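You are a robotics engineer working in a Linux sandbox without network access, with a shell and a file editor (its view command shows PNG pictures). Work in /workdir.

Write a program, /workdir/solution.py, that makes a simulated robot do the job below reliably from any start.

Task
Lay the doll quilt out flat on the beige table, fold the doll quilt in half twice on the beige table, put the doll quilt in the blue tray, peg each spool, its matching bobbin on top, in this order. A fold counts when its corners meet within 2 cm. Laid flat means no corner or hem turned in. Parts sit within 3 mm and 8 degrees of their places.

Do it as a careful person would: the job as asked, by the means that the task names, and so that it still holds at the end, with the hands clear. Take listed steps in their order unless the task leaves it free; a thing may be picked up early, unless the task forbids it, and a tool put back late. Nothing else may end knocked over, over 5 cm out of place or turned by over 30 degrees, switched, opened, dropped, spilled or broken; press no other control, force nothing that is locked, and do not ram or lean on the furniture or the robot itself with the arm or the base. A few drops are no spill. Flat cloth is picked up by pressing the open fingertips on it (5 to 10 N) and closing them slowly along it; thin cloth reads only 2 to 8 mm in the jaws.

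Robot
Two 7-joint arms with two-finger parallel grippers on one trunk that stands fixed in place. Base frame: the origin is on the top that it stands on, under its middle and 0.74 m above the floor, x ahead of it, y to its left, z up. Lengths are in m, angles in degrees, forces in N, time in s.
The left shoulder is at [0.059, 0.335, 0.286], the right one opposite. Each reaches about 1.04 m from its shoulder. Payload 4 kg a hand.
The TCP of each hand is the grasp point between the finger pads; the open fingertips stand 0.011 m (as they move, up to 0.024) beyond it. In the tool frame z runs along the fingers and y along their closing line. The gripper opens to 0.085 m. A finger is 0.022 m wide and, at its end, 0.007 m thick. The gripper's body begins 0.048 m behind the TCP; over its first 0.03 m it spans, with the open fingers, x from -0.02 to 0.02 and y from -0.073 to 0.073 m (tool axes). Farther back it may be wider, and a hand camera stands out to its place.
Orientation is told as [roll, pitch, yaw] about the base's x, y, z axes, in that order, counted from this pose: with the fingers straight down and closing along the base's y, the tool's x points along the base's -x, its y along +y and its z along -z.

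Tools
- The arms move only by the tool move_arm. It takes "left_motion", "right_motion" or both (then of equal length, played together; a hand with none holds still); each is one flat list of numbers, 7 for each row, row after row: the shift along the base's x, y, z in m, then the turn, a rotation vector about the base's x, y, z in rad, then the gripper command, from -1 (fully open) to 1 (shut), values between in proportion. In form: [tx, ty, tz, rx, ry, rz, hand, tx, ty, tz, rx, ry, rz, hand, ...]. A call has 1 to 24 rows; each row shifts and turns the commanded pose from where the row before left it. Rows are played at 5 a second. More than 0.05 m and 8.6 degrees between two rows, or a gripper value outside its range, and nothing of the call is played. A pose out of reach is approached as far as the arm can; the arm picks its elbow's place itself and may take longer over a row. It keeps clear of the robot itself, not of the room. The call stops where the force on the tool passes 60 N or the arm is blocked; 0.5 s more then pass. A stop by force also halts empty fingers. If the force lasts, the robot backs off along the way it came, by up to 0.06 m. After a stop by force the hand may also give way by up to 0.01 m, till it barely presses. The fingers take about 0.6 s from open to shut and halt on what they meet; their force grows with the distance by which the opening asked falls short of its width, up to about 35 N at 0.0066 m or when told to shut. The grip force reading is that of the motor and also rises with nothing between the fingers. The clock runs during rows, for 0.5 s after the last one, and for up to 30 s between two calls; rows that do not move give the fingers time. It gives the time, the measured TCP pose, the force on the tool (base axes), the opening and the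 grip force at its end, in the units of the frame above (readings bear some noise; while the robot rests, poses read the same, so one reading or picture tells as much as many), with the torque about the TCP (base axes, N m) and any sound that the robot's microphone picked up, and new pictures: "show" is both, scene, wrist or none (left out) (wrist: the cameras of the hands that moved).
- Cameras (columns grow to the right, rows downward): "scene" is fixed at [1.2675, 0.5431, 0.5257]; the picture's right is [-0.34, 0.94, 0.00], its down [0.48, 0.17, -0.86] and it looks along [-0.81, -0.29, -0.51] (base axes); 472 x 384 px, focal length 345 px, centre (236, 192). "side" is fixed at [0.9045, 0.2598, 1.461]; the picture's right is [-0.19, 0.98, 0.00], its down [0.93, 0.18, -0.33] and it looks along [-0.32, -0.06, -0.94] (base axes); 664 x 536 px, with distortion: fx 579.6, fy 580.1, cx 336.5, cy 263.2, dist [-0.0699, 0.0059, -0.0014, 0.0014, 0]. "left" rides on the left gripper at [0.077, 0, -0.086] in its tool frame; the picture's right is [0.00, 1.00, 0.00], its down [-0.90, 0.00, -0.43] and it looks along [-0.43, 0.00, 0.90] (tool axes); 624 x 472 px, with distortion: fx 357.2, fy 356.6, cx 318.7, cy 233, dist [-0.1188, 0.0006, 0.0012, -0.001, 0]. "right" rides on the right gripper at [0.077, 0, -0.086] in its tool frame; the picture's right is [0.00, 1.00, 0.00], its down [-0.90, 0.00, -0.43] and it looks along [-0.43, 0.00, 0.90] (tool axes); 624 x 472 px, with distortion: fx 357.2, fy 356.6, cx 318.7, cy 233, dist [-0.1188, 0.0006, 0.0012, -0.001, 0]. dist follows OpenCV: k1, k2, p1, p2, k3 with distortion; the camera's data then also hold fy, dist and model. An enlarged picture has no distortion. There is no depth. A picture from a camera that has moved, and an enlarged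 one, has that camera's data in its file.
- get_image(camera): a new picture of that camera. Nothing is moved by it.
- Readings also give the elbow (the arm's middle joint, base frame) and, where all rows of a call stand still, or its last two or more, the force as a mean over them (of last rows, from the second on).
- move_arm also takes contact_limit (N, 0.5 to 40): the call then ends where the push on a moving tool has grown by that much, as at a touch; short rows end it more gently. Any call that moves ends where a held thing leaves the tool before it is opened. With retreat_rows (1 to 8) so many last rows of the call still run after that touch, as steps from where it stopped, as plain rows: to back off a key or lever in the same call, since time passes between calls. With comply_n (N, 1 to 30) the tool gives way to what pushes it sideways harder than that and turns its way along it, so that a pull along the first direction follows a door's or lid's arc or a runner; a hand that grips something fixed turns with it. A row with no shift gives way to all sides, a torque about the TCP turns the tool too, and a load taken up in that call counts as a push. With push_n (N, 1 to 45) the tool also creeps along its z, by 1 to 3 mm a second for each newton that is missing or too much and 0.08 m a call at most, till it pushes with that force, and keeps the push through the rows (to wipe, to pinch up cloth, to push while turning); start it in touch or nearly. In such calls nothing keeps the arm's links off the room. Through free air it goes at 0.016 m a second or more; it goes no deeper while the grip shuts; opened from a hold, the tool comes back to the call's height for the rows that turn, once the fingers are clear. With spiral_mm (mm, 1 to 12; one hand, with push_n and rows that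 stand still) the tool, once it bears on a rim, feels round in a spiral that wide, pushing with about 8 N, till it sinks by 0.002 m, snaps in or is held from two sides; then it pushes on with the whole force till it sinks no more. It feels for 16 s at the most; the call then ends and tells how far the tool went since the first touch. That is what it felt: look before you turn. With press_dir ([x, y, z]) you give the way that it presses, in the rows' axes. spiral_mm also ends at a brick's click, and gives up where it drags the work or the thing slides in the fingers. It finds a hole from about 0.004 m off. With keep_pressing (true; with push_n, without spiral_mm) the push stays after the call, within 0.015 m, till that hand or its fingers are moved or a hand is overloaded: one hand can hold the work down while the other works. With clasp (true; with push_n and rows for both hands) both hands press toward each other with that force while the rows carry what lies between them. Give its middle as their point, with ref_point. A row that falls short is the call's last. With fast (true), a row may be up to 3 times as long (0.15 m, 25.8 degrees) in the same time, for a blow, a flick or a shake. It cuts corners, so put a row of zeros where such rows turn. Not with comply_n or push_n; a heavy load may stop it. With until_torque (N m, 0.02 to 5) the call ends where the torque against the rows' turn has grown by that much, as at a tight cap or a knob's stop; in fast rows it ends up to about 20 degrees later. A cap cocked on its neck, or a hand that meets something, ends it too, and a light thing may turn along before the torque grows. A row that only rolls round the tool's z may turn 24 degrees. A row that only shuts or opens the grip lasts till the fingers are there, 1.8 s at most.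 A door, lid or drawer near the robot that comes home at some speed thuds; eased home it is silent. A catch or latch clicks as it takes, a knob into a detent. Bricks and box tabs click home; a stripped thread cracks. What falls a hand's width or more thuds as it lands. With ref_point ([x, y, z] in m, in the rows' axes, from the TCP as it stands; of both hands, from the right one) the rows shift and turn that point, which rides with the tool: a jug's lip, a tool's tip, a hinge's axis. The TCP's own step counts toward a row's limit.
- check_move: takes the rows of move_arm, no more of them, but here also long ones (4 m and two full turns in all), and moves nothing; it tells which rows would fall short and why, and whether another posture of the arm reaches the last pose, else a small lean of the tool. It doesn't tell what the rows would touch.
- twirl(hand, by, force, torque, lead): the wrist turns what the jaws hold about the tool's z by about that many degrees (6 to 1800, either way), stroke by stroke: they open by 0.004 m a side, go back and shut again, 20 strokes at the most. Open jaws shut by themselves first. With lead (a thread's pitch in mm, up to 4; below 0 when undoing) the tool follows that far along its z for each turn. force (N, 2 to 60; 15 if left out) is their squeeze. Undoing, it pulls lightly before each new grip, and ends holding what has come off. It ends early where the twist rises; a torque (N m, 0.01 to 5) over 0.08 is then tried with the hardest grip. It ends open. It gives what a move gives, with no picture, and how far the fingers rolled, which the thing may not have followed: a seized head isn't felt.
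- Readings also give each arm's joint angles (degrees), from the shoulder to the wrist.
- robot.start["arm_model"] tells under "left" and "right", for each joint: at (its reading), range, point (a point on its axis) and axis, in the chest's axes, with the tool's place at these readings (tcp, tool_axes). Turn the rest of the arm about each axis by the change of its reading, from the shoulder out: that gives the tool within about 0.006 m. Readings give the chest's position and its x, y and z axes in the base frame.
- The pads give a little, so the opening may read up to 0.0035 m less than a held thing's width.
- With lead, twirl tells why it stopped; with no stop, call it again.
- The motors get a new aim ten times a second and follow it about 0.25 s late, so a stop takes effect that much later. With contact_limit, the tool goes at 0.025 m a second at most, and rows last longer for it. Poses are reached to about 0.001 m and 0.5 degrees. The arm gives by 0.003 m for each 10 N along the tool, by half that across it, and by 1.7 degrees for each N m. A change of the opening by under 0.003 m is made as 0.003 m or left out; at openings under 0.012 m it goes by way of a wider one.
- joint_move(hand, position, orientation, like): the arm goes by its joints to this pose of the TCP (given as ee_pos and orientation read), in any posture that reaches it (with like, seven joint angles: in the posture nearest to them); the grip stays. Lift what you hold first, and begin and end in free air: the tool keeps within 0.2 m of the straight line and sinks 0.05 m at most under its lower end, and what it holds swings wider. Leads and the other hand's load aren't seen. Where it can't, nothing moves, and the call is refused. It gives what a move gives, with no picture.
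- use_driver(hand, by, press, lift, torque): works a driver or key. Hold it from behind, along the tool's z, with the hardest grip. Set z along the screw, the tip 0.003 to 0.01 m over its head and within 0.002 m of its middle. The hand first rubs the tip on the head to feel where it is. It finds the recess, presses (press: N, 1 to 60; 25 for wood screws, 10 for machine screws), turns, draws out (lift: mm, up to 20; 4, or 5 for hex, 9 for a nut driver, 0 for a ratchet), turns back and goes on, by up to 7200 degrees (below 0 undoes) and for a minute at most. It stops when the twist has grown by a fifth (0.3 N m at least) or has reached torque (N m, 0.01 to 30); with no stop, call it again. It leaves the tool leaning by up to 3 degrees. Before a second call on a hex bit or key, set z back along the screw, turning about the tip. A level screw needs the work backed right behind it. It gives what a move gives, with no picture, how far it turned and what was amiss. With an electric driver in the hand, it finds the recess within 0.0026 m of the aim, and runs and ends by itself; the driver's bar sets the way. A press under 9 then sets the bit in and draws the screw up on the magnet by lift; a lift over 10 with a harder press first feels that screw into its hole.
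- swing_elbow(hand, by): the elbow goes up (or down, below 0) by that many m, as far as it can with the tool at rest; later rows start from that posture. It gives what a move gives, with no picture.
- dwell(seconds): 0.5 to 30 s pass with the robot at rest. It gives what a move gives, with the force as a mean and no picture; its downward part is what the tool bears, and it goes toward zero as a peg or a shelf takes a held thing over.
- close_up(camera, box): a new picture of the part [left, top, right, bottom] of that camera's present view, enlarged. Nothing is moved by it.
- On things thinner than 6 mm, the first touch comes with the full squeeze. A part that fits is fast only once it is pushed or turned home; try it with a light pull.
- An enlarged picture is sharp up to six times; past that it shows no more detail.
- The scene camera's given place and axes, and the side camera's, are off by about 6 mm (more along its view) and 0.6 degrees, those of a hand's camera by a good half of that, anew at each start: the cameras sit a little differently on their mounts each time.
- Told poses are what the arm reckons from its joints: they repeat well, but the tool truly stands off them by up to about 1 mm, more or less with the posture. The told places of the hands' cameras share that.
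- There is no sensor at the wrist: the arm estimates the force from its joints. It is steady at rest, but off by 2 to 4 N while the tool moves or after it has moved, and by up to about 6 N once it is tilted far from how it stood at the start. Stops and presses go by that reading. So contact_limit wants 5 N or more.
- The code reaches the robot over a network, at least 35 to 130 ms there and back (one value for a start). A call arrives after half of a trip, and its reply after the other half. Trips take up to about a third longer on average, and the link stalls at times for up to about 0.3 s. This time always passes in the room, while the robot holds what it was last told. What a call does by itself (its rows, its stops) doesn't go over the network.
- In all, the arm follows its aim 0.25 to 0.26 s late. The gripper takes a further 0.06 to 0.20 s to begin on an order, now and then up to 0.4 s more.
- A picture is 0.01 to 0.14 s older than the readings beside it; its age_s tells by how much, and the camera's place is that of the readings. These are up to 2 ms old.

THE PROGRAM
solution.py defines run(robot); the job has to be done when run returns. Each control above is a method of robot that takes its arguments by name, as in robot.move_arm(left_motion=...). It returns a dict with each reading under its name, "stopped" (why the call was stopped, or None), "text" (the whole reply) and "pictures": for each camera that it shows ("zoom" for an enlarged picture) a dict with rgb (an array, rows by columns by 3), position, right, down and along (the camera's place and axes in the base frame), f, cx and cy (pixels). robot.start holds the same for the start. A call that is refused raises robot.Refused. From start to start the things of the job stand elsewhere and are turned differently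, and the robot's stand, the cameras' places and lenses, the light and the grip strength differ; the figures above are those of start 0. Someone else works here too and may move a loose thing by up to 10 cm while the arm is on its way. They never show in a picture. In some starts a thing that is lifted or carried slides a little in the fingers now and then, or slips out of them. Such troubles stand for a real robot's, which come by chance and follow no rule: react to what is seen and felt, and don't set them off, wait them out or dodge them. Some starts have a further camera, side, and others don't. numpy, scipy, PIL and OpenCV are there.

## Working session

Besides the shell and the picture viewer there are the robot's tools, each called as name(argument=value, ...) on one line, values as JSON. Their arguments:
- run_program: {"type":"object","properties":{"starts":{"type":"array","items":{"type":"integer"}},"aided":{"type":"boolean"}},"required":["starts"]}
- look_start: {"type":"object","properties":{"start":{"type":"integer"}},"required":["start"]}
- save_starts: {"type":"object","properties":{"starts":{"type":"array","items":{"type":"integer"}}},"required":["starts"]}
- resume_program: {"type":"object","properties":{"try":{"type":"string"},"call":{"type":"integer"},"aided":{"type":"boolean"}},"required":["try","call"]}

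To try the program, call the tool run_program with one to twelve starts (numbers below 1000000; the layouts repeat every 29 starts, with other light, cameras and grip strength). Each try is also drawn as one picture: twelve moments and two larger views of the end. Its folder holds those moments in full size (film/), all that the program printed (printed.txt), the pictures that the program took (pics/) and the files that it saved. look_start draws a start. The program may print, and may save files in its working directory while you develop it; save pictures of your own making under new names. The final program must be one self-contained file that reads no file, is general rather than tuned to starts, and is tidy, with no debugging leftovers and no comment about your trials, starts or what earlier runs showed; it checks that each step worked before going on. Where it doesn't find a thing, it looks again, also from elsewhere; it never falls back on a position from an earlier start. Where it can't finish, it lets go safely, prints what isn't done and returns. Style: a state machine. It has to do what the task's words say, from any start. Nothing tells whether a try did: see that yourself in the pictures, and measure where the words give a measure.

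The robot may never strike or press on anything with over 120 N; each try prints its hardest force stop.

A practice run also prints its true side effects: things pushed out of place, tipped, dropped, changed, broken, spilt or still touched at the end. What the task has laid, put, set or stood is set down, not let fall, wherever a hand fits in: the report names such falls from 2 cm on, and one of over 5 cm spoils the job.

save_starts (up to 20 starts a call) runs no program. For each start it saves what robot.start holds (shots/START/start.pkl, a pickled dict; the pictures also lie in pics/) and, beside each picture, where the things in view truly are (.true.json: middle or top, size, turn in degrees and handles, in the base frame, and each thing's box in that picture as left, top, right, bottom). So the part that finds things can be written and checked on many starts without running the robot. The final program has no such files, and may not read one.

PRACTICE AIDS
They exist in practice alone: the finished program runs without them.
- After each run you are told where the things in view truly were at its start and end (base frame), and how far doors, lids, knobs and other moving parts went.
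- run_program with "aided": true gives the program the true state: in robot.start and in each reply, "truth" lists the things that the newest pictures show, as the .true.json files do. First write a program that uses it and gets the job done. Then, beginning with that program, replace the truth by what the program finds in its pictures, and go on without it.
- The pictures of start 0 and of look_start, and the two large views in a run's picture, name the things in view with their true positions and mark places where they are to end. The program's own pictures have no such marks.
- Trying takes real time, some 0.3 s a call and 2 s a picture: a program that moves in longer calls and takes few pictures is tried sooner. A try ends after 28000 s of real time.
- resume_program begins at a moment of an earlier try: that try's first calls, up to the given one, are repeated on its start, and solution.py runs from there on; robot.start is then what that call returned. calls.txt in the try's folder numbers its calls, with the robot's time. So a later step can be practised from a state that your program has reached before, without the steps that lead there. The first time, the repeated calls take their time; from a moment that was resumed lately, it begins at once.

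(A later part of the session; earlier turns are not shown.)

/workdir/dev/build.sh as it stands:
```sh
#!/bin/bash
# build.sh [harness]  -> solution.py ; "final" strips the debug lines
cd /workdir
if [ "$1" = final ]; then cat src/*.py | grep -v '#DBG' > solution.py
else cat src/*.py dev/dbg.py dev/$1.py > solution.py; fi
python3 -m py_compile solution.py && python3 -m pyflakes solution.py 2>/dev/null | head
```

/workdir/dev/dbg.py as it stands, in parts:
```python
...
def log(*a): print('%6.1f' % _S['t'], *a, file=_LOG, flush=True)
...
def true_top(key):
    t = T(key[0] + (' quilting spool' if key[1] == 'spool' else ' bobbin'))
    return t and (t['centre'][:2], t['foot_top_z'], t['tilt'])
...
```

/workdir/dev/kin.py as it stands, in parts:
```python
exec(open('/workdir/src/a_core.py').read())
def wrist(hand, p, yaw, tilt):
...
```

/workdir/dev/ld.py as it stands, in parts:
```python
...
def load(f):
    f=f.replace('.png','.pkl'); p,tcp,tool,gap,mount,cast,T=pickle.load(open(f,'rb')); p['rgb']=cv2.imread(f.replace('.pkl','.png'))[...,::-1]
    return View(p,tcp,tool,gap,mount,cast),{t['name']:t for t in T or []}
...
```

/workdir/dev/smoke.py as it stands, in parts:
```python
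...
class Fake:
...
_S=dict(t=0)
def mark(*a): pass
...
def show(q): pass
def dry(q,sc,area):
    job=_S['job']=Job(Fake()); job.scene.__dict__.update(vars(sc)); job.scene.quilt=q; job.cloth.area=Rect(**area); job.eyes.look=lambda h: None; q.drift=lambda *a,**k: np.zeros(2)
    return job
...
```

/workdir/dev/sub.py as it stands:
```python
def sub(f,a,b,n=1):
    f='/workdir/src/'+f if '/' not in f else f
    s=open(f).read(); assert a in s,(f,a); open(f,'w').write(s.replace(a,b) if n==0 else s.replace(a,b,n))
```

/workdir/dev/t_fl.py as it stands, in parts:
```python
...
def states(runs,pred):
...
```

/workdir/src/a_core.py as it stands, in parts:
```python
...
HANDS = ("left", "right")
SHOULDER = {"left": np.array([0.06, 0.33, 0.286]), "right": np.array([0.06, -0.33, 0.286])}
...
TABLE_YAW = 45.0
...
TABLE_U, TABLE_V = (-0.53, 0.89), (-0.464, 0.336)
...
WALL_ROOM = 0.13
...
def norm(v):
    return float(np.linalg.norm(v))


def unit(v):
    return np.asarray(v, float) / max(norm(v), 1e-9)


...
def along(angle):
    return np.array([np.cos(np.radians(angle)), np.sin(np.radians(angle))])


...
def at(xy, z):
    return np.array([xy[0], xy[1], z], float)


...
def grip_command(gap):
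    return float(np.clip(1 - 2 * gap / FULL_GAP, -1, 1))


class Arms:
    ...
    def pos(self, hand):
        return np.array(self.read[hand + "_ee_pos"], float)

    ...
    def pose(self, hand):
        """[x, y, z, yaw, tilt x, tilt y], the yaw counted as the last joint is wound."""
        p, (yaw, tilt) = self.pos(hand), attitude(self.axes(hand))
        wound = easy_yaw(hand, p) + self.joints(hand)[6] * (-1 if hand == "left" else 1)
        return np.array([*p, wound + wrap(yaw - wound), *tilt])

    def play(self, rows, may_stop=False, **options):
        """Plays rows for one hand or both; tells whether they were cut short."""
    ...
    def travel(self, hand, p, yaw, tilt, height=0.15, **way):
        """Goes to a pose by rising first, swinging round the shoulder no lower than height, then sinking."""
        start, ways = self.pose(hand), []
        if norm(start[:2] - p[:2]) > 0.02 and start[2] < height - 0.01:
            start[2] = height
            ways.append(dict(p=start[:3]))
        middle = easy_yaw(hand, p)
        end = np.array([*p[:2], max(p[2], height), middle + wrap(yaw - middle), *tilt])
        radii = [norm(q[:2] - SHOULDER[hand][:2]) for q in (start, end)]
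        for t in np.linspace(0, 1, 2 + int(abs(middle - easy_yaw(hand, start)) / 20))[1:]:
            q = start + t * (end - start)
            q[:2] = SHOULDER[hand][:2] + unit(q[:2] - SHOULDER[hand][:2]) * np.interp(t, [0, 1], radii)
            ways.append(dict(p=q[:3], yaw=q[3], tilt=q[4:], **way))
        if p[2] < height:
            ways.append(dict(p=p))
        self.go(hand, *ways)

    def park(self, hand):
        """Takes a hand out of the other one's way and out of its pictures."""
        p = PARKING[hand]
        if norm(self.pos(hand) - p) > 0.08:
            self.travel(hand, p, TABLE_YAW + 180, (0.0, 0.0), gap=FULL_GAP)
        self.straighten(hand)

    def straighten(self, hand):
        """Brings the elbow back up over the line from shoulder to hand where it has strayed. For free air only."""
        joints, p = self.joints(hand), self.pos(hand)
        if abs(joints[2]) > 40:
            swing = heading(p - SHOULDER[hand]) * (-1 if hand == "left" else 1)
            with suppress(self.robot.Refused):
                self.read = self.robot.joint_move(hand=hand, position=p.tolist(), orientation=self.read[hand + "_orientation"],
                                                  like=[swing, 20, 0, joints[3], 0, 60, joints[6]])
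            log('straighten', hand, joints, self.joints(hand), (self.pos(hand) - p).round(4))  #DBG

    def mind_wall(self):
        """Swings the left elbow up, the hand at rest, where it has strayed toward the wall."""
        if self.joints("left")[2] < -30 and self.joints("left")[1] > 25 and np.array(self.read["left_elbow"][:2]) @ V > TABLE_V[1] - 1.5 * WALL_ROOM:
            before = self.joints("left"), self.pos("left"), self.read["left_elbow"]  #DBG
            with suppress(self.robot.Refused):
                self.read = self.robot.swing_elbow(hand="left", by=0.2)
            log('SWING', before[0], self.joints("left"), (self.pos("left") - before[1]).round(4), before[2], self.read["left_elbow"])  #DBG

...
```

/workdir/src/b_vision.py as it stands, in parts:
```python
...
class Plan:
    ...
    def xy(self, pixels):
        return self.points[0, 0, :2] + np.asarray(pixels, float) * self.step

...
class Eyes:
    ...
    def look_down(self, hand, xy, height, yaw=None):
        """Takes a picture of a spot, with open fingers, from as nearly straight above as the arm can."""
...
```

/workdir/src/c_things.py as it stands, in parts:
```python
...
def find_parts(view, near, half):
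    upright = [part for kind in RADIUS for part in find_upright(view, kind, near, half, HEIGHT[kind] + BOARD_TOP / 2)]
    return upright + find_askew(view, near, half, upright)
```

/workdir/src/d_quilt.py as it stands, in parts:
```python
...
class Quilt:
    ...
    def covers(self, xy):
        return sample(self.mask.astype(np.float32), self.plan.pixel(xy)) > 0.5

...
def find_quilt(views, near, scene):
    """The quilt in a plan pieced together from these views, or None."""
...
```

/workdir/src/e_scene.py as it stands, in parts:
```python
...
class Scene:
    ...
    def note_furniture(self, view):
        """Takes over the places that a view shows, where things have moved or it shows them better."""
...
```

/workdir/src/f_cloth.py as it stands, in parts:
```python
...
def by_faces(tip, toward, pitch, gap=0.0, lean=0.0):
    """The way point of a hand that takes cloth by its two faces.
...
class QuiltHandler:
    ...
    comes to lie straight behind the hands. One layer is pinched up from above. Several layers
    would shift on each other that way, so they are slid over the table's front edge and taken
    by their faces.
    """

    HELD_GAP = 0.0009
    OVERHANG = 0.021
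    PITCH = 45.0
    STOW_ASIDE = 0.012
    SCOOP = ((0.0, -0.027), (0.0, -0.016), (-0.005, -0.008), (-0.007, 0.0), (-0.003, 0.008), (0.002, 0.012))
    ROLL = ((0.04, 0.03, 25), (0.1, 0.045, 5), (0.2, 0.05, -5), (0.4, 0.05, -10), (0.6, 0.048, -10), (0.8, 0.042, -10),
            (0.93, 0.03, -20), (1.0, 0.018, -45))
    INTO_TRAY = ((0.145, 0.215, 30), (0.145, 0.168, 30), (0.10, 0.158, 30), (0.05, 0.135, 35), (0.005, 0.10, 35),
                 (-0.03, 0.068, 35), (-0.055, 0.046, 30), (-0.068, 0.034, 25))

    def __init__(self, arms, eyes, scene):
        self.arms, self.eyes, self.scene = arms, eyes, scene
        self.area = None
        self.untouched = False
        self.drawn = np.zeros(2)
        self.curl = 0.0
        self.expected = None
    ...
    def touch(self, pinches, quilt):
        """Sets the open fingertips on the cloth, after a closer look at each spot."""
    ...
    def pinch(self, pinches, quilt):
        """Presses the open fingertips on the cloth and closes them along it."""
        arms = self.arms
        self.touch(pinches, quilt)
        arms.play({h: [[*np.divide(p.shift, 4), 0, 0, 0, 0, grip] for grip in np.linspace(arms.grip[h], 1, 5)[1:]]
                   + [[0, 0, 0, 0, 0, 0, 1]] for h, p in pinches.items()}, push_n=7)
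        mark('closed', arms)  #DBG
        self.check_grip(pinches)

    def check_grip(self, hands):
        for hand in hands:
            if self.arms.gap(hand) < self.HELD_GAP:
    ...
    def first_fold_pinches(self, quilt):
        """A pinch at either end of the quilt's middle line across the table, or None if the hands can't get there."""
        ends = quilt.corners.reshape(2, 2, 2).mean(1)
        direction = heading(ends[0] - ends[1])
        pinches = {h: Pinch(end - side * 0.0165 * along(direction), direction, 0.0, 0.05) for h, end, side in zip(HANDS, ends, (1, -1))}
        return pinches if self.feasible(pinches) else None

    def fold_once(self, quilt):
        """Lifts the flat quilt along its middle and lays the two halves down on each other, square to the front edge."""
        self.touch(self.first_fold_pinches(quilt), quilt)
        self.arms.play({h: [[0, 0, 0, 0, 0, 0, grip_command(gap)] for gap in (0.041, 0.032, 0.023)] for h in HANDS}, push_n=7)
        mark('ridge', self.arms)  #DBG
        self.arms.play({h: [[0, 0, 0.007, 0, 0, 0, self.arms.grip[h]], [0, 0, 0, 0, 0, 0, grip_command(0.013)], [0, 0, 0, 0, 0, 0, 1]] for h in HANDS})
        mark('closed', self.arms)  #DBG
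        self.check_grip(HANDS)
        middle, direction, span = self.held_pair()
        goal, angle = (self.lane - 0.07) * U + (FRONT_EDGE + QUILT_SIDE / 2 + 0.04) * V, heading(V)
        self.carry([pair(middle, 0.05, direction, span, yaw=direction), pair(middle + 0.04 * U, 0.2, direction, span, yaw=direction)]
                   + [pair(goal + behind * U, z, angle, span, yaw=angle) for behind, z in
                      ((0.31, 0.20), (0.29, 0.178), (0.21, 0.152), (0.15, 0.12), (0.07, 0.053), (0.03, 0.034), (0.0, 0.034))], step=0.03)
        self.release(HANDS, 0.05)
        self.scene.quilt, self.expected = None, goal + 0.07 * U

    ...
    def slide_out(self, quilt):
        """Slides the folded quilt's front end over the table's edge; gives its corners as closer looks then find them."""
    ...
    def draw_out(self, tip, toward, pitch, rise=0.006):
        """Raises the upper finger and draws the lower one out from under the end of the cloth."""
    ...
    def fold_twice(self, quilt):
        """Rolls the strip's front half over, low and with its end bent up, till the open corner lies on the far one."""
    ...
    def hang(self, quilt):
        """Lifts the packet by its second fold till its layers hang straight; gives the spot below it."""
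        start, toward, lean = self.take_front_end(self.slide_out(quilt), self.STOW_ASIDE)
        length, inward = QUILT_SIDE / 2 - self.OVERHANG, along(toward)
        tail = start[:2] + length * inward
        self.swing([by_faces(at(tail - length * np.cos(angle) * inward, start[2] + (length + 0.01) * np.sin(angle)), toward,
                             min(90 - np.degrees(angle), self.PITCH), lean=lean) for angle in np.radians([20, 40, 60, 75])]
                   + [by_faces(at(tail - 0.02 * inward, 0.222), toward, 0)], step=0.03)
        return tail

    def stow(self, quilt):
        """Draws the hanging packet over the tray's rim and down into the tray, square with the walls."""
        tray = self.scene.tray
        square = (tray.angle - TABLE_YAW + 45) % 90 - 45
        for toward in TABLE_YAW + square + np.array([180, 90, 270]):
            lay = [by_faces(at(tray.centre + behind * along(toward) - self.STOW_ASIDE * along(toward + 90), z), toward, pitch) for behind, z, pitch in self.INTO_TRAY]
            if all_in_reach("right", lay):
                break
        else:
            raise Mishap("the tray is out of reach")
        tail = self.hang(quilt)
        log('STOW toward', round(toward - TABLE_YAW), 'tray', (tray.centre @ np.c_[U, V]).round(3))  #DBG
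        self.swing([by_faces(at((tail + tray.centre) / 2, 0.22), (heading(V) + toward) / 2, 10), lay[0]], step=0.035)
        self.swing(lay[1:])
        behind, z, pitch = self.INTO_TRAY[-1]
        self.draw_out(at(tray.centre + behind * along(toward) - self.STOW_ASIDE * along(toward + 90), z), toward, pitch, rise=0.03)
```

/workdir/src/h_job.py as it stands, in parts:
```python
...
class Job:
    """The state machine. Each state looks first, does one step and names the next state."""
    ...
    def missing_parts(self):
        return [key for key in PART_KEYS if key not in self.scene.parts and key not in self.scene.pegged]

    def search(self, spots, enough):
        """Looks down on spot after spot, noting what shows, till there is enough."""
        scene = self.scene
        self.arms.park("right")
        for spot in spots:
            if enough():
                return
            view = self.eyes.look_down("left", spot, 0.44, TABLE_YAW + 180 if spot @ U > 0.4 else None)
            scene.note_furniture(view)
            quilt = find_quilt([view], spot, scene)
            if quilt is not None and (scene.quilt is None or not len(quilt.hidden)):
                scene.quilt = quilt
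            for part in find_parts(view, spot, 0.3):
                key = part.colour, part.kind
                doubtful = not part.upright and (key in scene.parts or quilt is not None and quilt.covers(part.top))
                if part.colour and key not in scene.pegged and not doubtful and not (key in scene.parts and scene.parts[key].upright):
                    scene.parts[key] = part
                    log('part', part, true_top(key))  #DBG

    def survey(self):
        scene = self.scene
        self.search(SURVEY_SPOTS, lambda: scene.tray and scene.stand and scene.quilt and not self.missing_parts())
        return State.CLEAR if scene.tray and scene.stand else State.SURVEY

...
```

View /tmp/m.png

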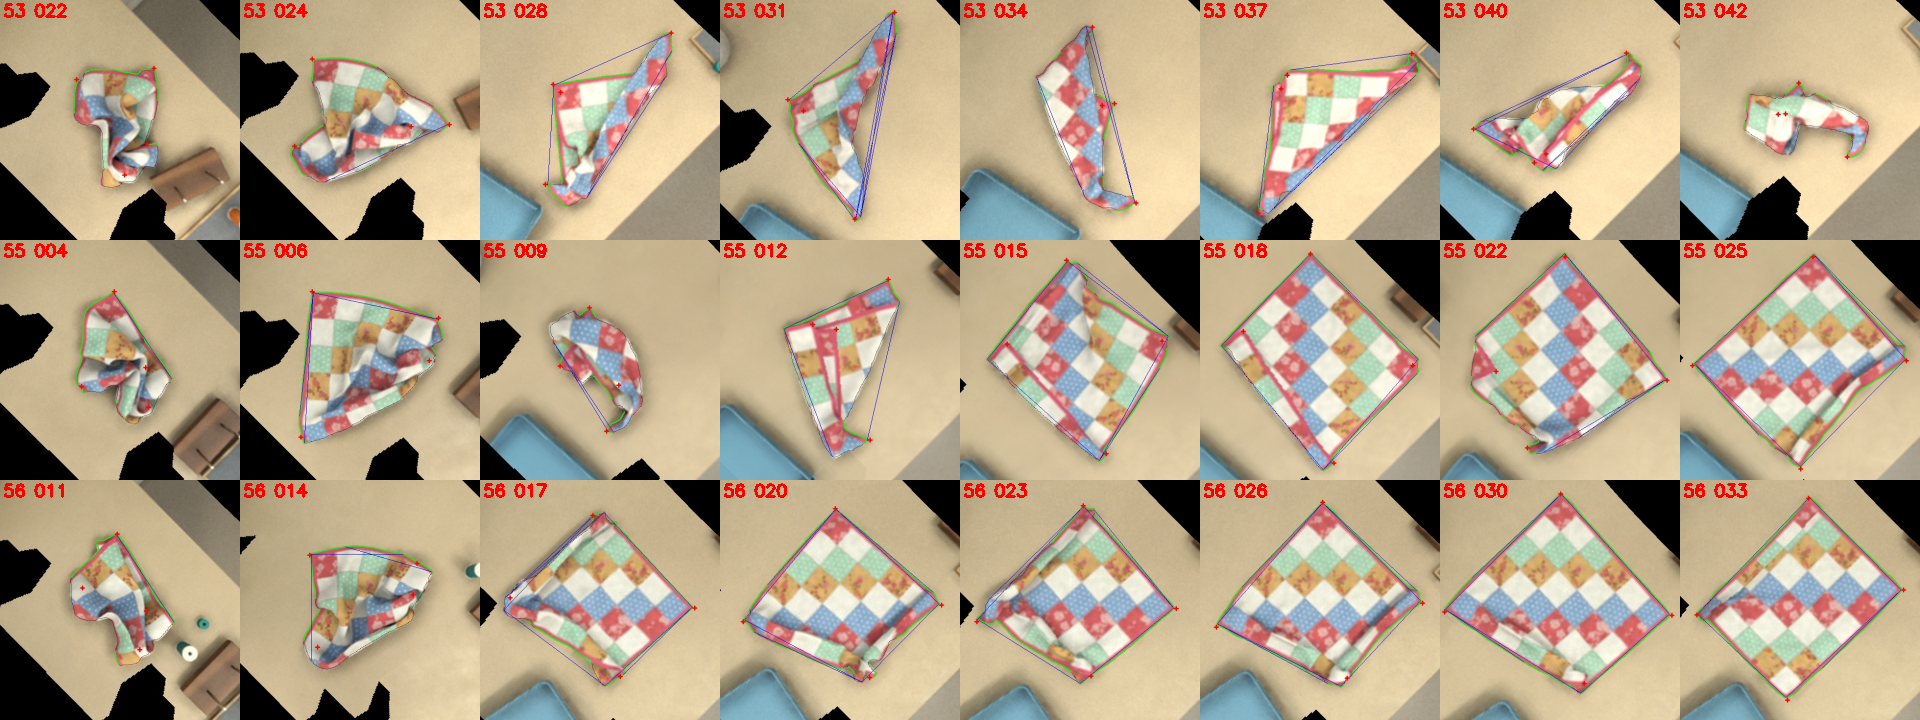

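```bash
cd /workdir && python3 - <<'EOF'
exec(open('dev/sub.py').read())
sub('src/h_job.py','''        """Looks down on spot after spot, noting what shows, till there is enough."""
        scene = self.scene
        self.arms.park("right")
        for spot in spots:
            if enough():
                return
            view = self.eyes.look_down("left", spot, 0.44, TABLE_YAW + 180 if spot @ U > 0.4 else None)
            scene.note_furniture(view)
            quilt = find_quilt([view], spot, scene)
            if quilt is not None and (scene.quilt is None or not len(quilt.hidden)):
                scene.quilt = quilt
            for part in find_parts(view, spot, 0.3):
                key = part.colour, part.kind
                doubtful = not part.upright and (key in scene.parts or quilt is not None and quilt.covers(part.top))
                if part.colour and key not in scene.pegged and not doubtful and not (key in scene.parts and scene.parts[key].upright):
                    scene.parts[key] = part
                    log('part', part, true_top(key))  #DBG
''','''        """Looks down on spot after spot till there is enough, and from the side at spools whose thread doesn't show."""
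        self.arms.park("right")
        for spot in spots:
            if enough():
                return
            view = self.eyes.look_down("left", spot, 0.44, TABLE_YAW + 180 if spot @ U > 0.4 else None)
            for part in self.note(view, spot):
                known = any(norm(part.top[:2] - other.top[:2]) < 0.02 for other in self.scene.parts.values())
                if not known and any(kind == part.kind for _, kind in self.missing_parts()):
                    aside = part.top[:2] + 0.1 * unit(SHOULDER["left"][:2] - part.top[:2])
                    self.note(self.eyes.look_down("left", aside, 0.28), aside)

    def note(self, view, spot):
        """Notes the things that a view shows round a spot; gives the parts whose colour it doesn't show."""
        scene = self.scene
        scene.note_furniture(view)
        quilt = find_quilt([view], spot, scene)
        if quilt is not None and (scene.quilt is None or not len(quilt.hidden)):
            scene.quilt = quilt
        parts = find_parts(view, spot, 0.3)
        for part in parts:
            key = part.colour, part.kind
            doubtful = not part.upright and (key in scene.parts or quilt is not None and quilt.covers(part.top))
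            if part.colour and key not in scene.pegged and not doubtful and not (key in scene.parts and scene.parts[key].upright):
                scene.parts[key] = part
                log('part', part, true_top(key))  #DBG
        return [part for part in parts if not part.colour]
''')
sub('src/a_core.py','''        """Goes to a pose by rising first, swinging round the shoulder no lower than height, then sinking."""
        start, ways = self.pose(hand), []
''','''        """Goes to a pose by rising first, swinging round the shoulder no lower than height, then sinking."""
        if self.pos(hand)[2] > 0.12:
            self.straighten(hand, 70)
        start, ways = self.pose(hand), []
''')
sub('src/a_core.py','''    def straighten(self, hand):
        """Brings the elbow back up over the line from shoulder to hand where it has strayed. For free air only."""
        joints, p = self.joints(hand), self.pos(hand)
        if abs(joints[2]) > 40:
''','''    def straighten(self, hand, most=40):
        """Brings the elbow back up over the line from shoulder to hand where the upper arm has twisted. For free air only."""
        if abs(self.joints(hand)[2]) > most:
            self.mind_wall()
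            joints, p = self.joints(hand), self.pos(hand)
''')
sub('src/a_core.py','''        if self.joints("left")[2] < -30 and self.joints("left")[1] > 25 and np.array(self.read["left_elbow"][:2]) @ V > TABLE_V[1] - 1.5 * WALL_ROOM:
''','''        aside = -np.sin(np.radians(self.joints("left")[1:3])).prod()
        if aside > 0.25 and np.array(self.read["left_elbow"][:2]) @ V > TABLE_V[1] - 1.5 * WALL_ROOM:
''')
sub('src/f_cloth.py','''        self.touch(self.first_fold_pinches(quilt), quilt)
        self.arms.play({h: [[0, 0, 0, 0, 0, 0, grip_command(gap)] for gap in (0.041, 0.032, 0.023)] for h in HANDS}, push_n=7)
        mark('ridge', self.arms)  #DBG
        self.arms.play({h: [[0, 0, 0.007, 0, 0, 0, self.arms.grip[h]], [0, 0, 0, 0, 0, 0, grip_command(0.013)], [0, 0, 0, 0, 0, 0, 1]] for h in HANDS})
''','''        arms = self.arms
        self.touch(self.first_fold_pinches(quilt), quilt)
        arms.play({h: [[0, 0, 0, 0, 0, 0, grip_command(gap)] for gap in (0.041, 0.032, 0.023)] for h in HANDS}, push_n=7)
        mark('ridge', self.arms)  #DBG
        shut = [[0, 0, 0, 0, 0, 0, grip_command(gap)] for gap in (0.013, 0.0)]
        if arms.play({h: [[0, 0, 0.007, 0, 0, 0, arms.grip[h]]] + shut for h in HANDS}, may_stop=True):
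            log('   closing again')  #DBG
            arms.play({h: shut for h in HANDS})
''')
sub('src/f_cloth.py','''                 (-0.03, 0.068, 35), (-0.055, 0.046, 30), (-0.068, 0.034, 25))''','''                 (-0.027, 0.068, 35), (-0.048, 0.046, 30), (-0.06, 0.034, 25))''')
sub('src/f_cloth.py','''            lay = [by_faces(at(tray.centre + behind * along(toward) - self.STOW_ASIDE * along(toward + 90), z), toward, pitch) for behind, z, pitch in self.INTO_TRAY]
''','''            tips = [at(tray.centre + behind * along(toward) - 0.006 * along(toward + 90), z) for behind, z, _ in self.INTO_TRAY]
            lay = [by_faces(tip, toward, pitch) for tip, (_, _, pitch) in zip(tips, self.INTO_TRAY)]
''')
sub('src/f_cloth.py','''        behind, z, pitch = self.INTO_TRAY[-1]
        self.draw_out(at(tray.centre + behind * along(toward) - self.STOW_ASIDE * along(toward + 90), z), toward, pitch, rise=0.03)''','''        self.draw_out(tips[-1], toward, self.INTO_TRAY[-1][2], rise=0.03)''')
sub('src/f_cloth.py','''    STOW_ASIDE = 0.012
''','')
sub('src/f_cloth.py','self.slide_out(quilt), self.STOW_ASIDE)','self.slide_out(quilt), 0.012)')
EOF
grep -n "STOW_ASIDE" src/*.py; cat dev/r_all.py; cat dev/smoke.py; grep -c SWING runs/082_*/log.txt; sed -n '/    def spread/,/arms.move({h: \[dict(p=at(arms.pos(h), 0.12/p' src/f_cloth.py
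```

```text
def run(robot):
    TRIES.update({State.FLATTEN: 22, State.FOLD_ONCE: 2, State.FOLD_TWICE: 3, State.STOW: 3, State.PEG: 8, State.CHECK_PEGS: 8})
    PAR.update(slack=0.012, noredo=1)
    go(robot)
# offline dry run of every flattening move on stored quilt states, with a fake robot that just follows
exec(open('/workdir/dev/t_fl.py').read().split("if __name__")[0])
import traceback, collections
class Fake:
    class Refused(Exception): pass
    def __init__(s):
        s.p={'left':np.array([.45,.55,.28]),'right':np.array([.5,-.33,.24])}; s.R={h:Rotation.from_euler('z',225,degrees=True) for h in HANDS}; s.g={h:.0853 for h in HANDS}; s.start=s.reply(); s.rows=0
    def reply(s):
        r=dict(stopped=None,text='',time_s=0)
        for h in HANDS:
            y=s.R[h].as_euler('xyz',degrees=True)
            r.update({h+'_ee_pos':s.p[h].tolist(),h+'_orientation':y.tolist(),h+'_finger_gap':s.g[h],h+'_ft_force':[0,0,0],h+'_elbow':[.2,.2,.6],
              h+'_joint angles':[0,20,0,80,0,60,wrap(attitude(s.R[h].as_matrix()@tool_axes(0.))[0]-easy_yaw(h,s.p[h]))*(-1 if h=='left' else 1)]})
        return r
    def move_arm(s,**k):
        n={len(k[h+'_motion']) for h in HANDS if h+'_motion' in k}; assert len(n)==1 and 0<n.pop()<=168
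        for h in HANDS:
            for r in np.reshape(k.get(h+'_motion',[]),(-1,7)):
                assert norm(r[:3])<=.05 and norm(r[3:6])<=np.radians(8.6) and abs(r[6])<=1,r
                if 'contact_limit' in k and (r[2]<0 and s.p[h][2]<.024): continue
                s.p[h]=s.p[h]+r[:3]; s.R[h]=Rotation.from_rotvec(r[3:6])*s.R[h]; s.g[h]=max(.002,(1-r[6])/2*FULL_GAP)
        r=s.reply()
        if 'contact_limit' in k: r['stopped']='touch'
        return r
_S=dict(t=0)
def mark(*a): pass
def qtruth(): return ''
def show(q): pass
def dry(q,sc,area):
    job=_S['job']=Job(Fake()); job.scene.__dict__.update(vars(sc)); job.scene.quilt=q; job.cloth.area=Rect(**area); job.eyes.look=lambda h: None; q.drift=lambda *a,**k: np.zeros(2)
    return job
def corner_gap(*a): return 0.0
if __name__=='__main__':
    if len(sys.argv)>2 and sys.argv[2]!='-': exec(open('/workdir/dev/%s.py'%sys.argv[2]).read().replace('go(robot)','pass')); start_no=lambda: 57; run(None)
    C=collections.Counter()
    for k,(name,st,q,T,nxt,sc,area) in enumerate(states(sys.argv[1].split(','),lambda st,a: st=='FLATTEN')):
        for hist in ([],['tow'],['drape'],['spread','smooth'],['spread','smooth','press','wipe']):
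            job=dry(q,sc,area); job.moves=list(hist); job.cloth.curl=.02
            try:
                for nm,mv in (job.opening_moves(q) if q.share<.6 else job.flattening_moves(q)):
                    job.moves.append(nm)
                    if mv(): C[nm]+=1; break
                    job.moves[-1]='no '+nm
            except Mishap as e: C[str(e)]+=1
            except Exception: print(name,hist,traceback.format_exc()[-500:]); C['CRASH']+=1
    print(C)
runs/082_start53/log.txt:0
runs/082_start54/log.txt:0
runs/082_start55/log.txt:0
runs/082_start56/log.txt:0
runs/082_start58/log.txt:0
runs/082_start59/log.txt:0
runs/082_start60/log.txt:0
runs/082_start62/log.txt:0
runs/082_start63/log.txt:0
runs/082_start64/log.txt:0
runs/082_start66/log.txt:0
runs/082_start69/log.txt:0
    def spread(self, quilt, edges, turn_over=False, lengthwise=False):
        """Lifts the quilt by the best of these edges, pulls that taut and lays it down square.

        The best is a long hem that trailed when the quilt was last laid down. Pinches along the
        edge take only its outermost finger's breadth, and so leave out the layers that end before.
        """
        def merit(edge, pinches):
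            return min(norm(pinches["left"].xy - pinches["right"].xy), 0.28) + 0.14 * edge.hem + 0.03 * edge.inward @ self.drawn

        place = (0.038, 0.003) if lengthwise else (0.024, 0.034)
        grasps = [(edge, pinches) for edge in edges for pinches in [self.edge_pinches(edge, *place, 0.05, lengthwise)] if pinches]
        if not grasps:
            return False
        edge, pinches = max(grasps, key=lambda grasp: merit(*grasp))
        log('SPREAD', round(edge.length, 3), round(edge.hem, 2), 'lw' if lengthwise else '', 'over' if turn_over else '', _S['job'].moves[-1], [(round(float(p.xy @ U), 3), round(float(p.xy @ V), 3), int(p.lean)) for p in pinches.values()])  #DBG
        self.pinch(pinches, quilt)
        arms, area = self.arms, self.area
        middle, direction, span = self.held_pair()
        forward = np.sign(edge.inward @ across(along(direction))) * (1 if turn_over else -1) * area.axes[1]
        centre = area.centre + np.clip((middle - quilt.centre) @ along(direction), -0.03, 0.03) * area.axes[0]

        def hands(xy, z, angle, span):
            return pair(xy, z, angle, span, yaw=angle + (90 if lengthwise else 180))

        arms.move({h: [dict(p=at(arms.pos(h), 0.12))] for h in HANDS})
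```

```bash
cd /workdir && dev/build.sh r_all && python3 dev/smoke.py 082_start53,082_start56 r_all 2>&1 | tail -5 && cat > /tmp/t1.py <<'EOF'
exec(open('/workdir/dev/smoke.py').read().split("if __name__=='__main__':\n    if len")[0])
def true_top(*a): return None
job=Job(Fake()); _S['job']=job
seq=iter(['v001','v013','v014','v002','v003','v004','v005','v006','v007','v008','v009'])
def ld(hand,xy,h,yaw=None):
    n=next(seq); print('look',n,xy.round(3),h); return load('/workdir/runs/082_start53/%s_left.png'%n)[0]
job.eyes.look_down=ld
print(job.survey(), job.scene.parts)
# fold and stow moves with the fake robot
for name,st,q,T,nxt,sc,area in states(['082_start59'],lambda st,a: st in('FOLD_TWICE','STOW') or a>.96):
    job=dry(q,sc,area); job.scene.note_furniture=lambda v:None
    print(name,st,q.share)
    if q.share>.9: job.cloth.fold_once(q)
    elif q.share>.4: job.cloth.fold_twice(q)
    else: job.cloth.stow(q)
EOF
python3 /tmp/t1.py 2>&1 | tail -22
```

```text
Counter({'spread': 31, 'stretch': 28, 'drape': 23, 'smooth': 18, 'tow': 10, 'press': 10, 'turn over': 5})
look v001 [0.665 0.283] 0.44
look v013 [0.462 0.275] 0.28
look v014 [0.674 0.296] 0.28
look v002 [0.495 0.184] 0.44
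look v003 [0.46  0.274] 0.28
look v004 [ 0.255 -0.028] 0.44
look v005 [0.41  0.523] 0.44
look v006 [0.792 0.283] 0.44
look v007 [0.311 0.17 ] 0.44
State.CLEAR {('teal', 'bobbin'): Part(kind='bobbin', colour='teal', top=array([0.71768037, 0.17468832, 0.016     ]), lies_along=None), ('orange', 'bobbin'): Part(kind='bobbin', colour='orange', top=array([0.77968037, 0.22184271, 0.016     ]), lies_along=None), ('teal', 'spool'): Part(kind='spool', colour='teal', top=array([0.55502405, 0.25493391, 0.048     ]), lies_along=None)}
082_start59/013 FLATTEN 0.9726798841612829
082_start59/022 FLATTEN 0.9744441969258185
082_start59/025 FOLD_TWICE 0.4928224548897303
082_start59/030 STOW 0.2443216752060592
```

```bash
cd /workdir && python3 - <<'EOF'
exec(open('dev/sub.py').read())
sub('src/h_job.py','part.top[:2] + 0.1 * unit(SHOULDER["left"][:2] - part.top[:2])','part.top[:2] + 0.12 * unit(SHOULDER["left"][:2] - part.top[:2])')
EOF
rm -rf bak/src_083; cp -r src bak/src_083; dev/build.sh r_all
```

```text
(no output)
```

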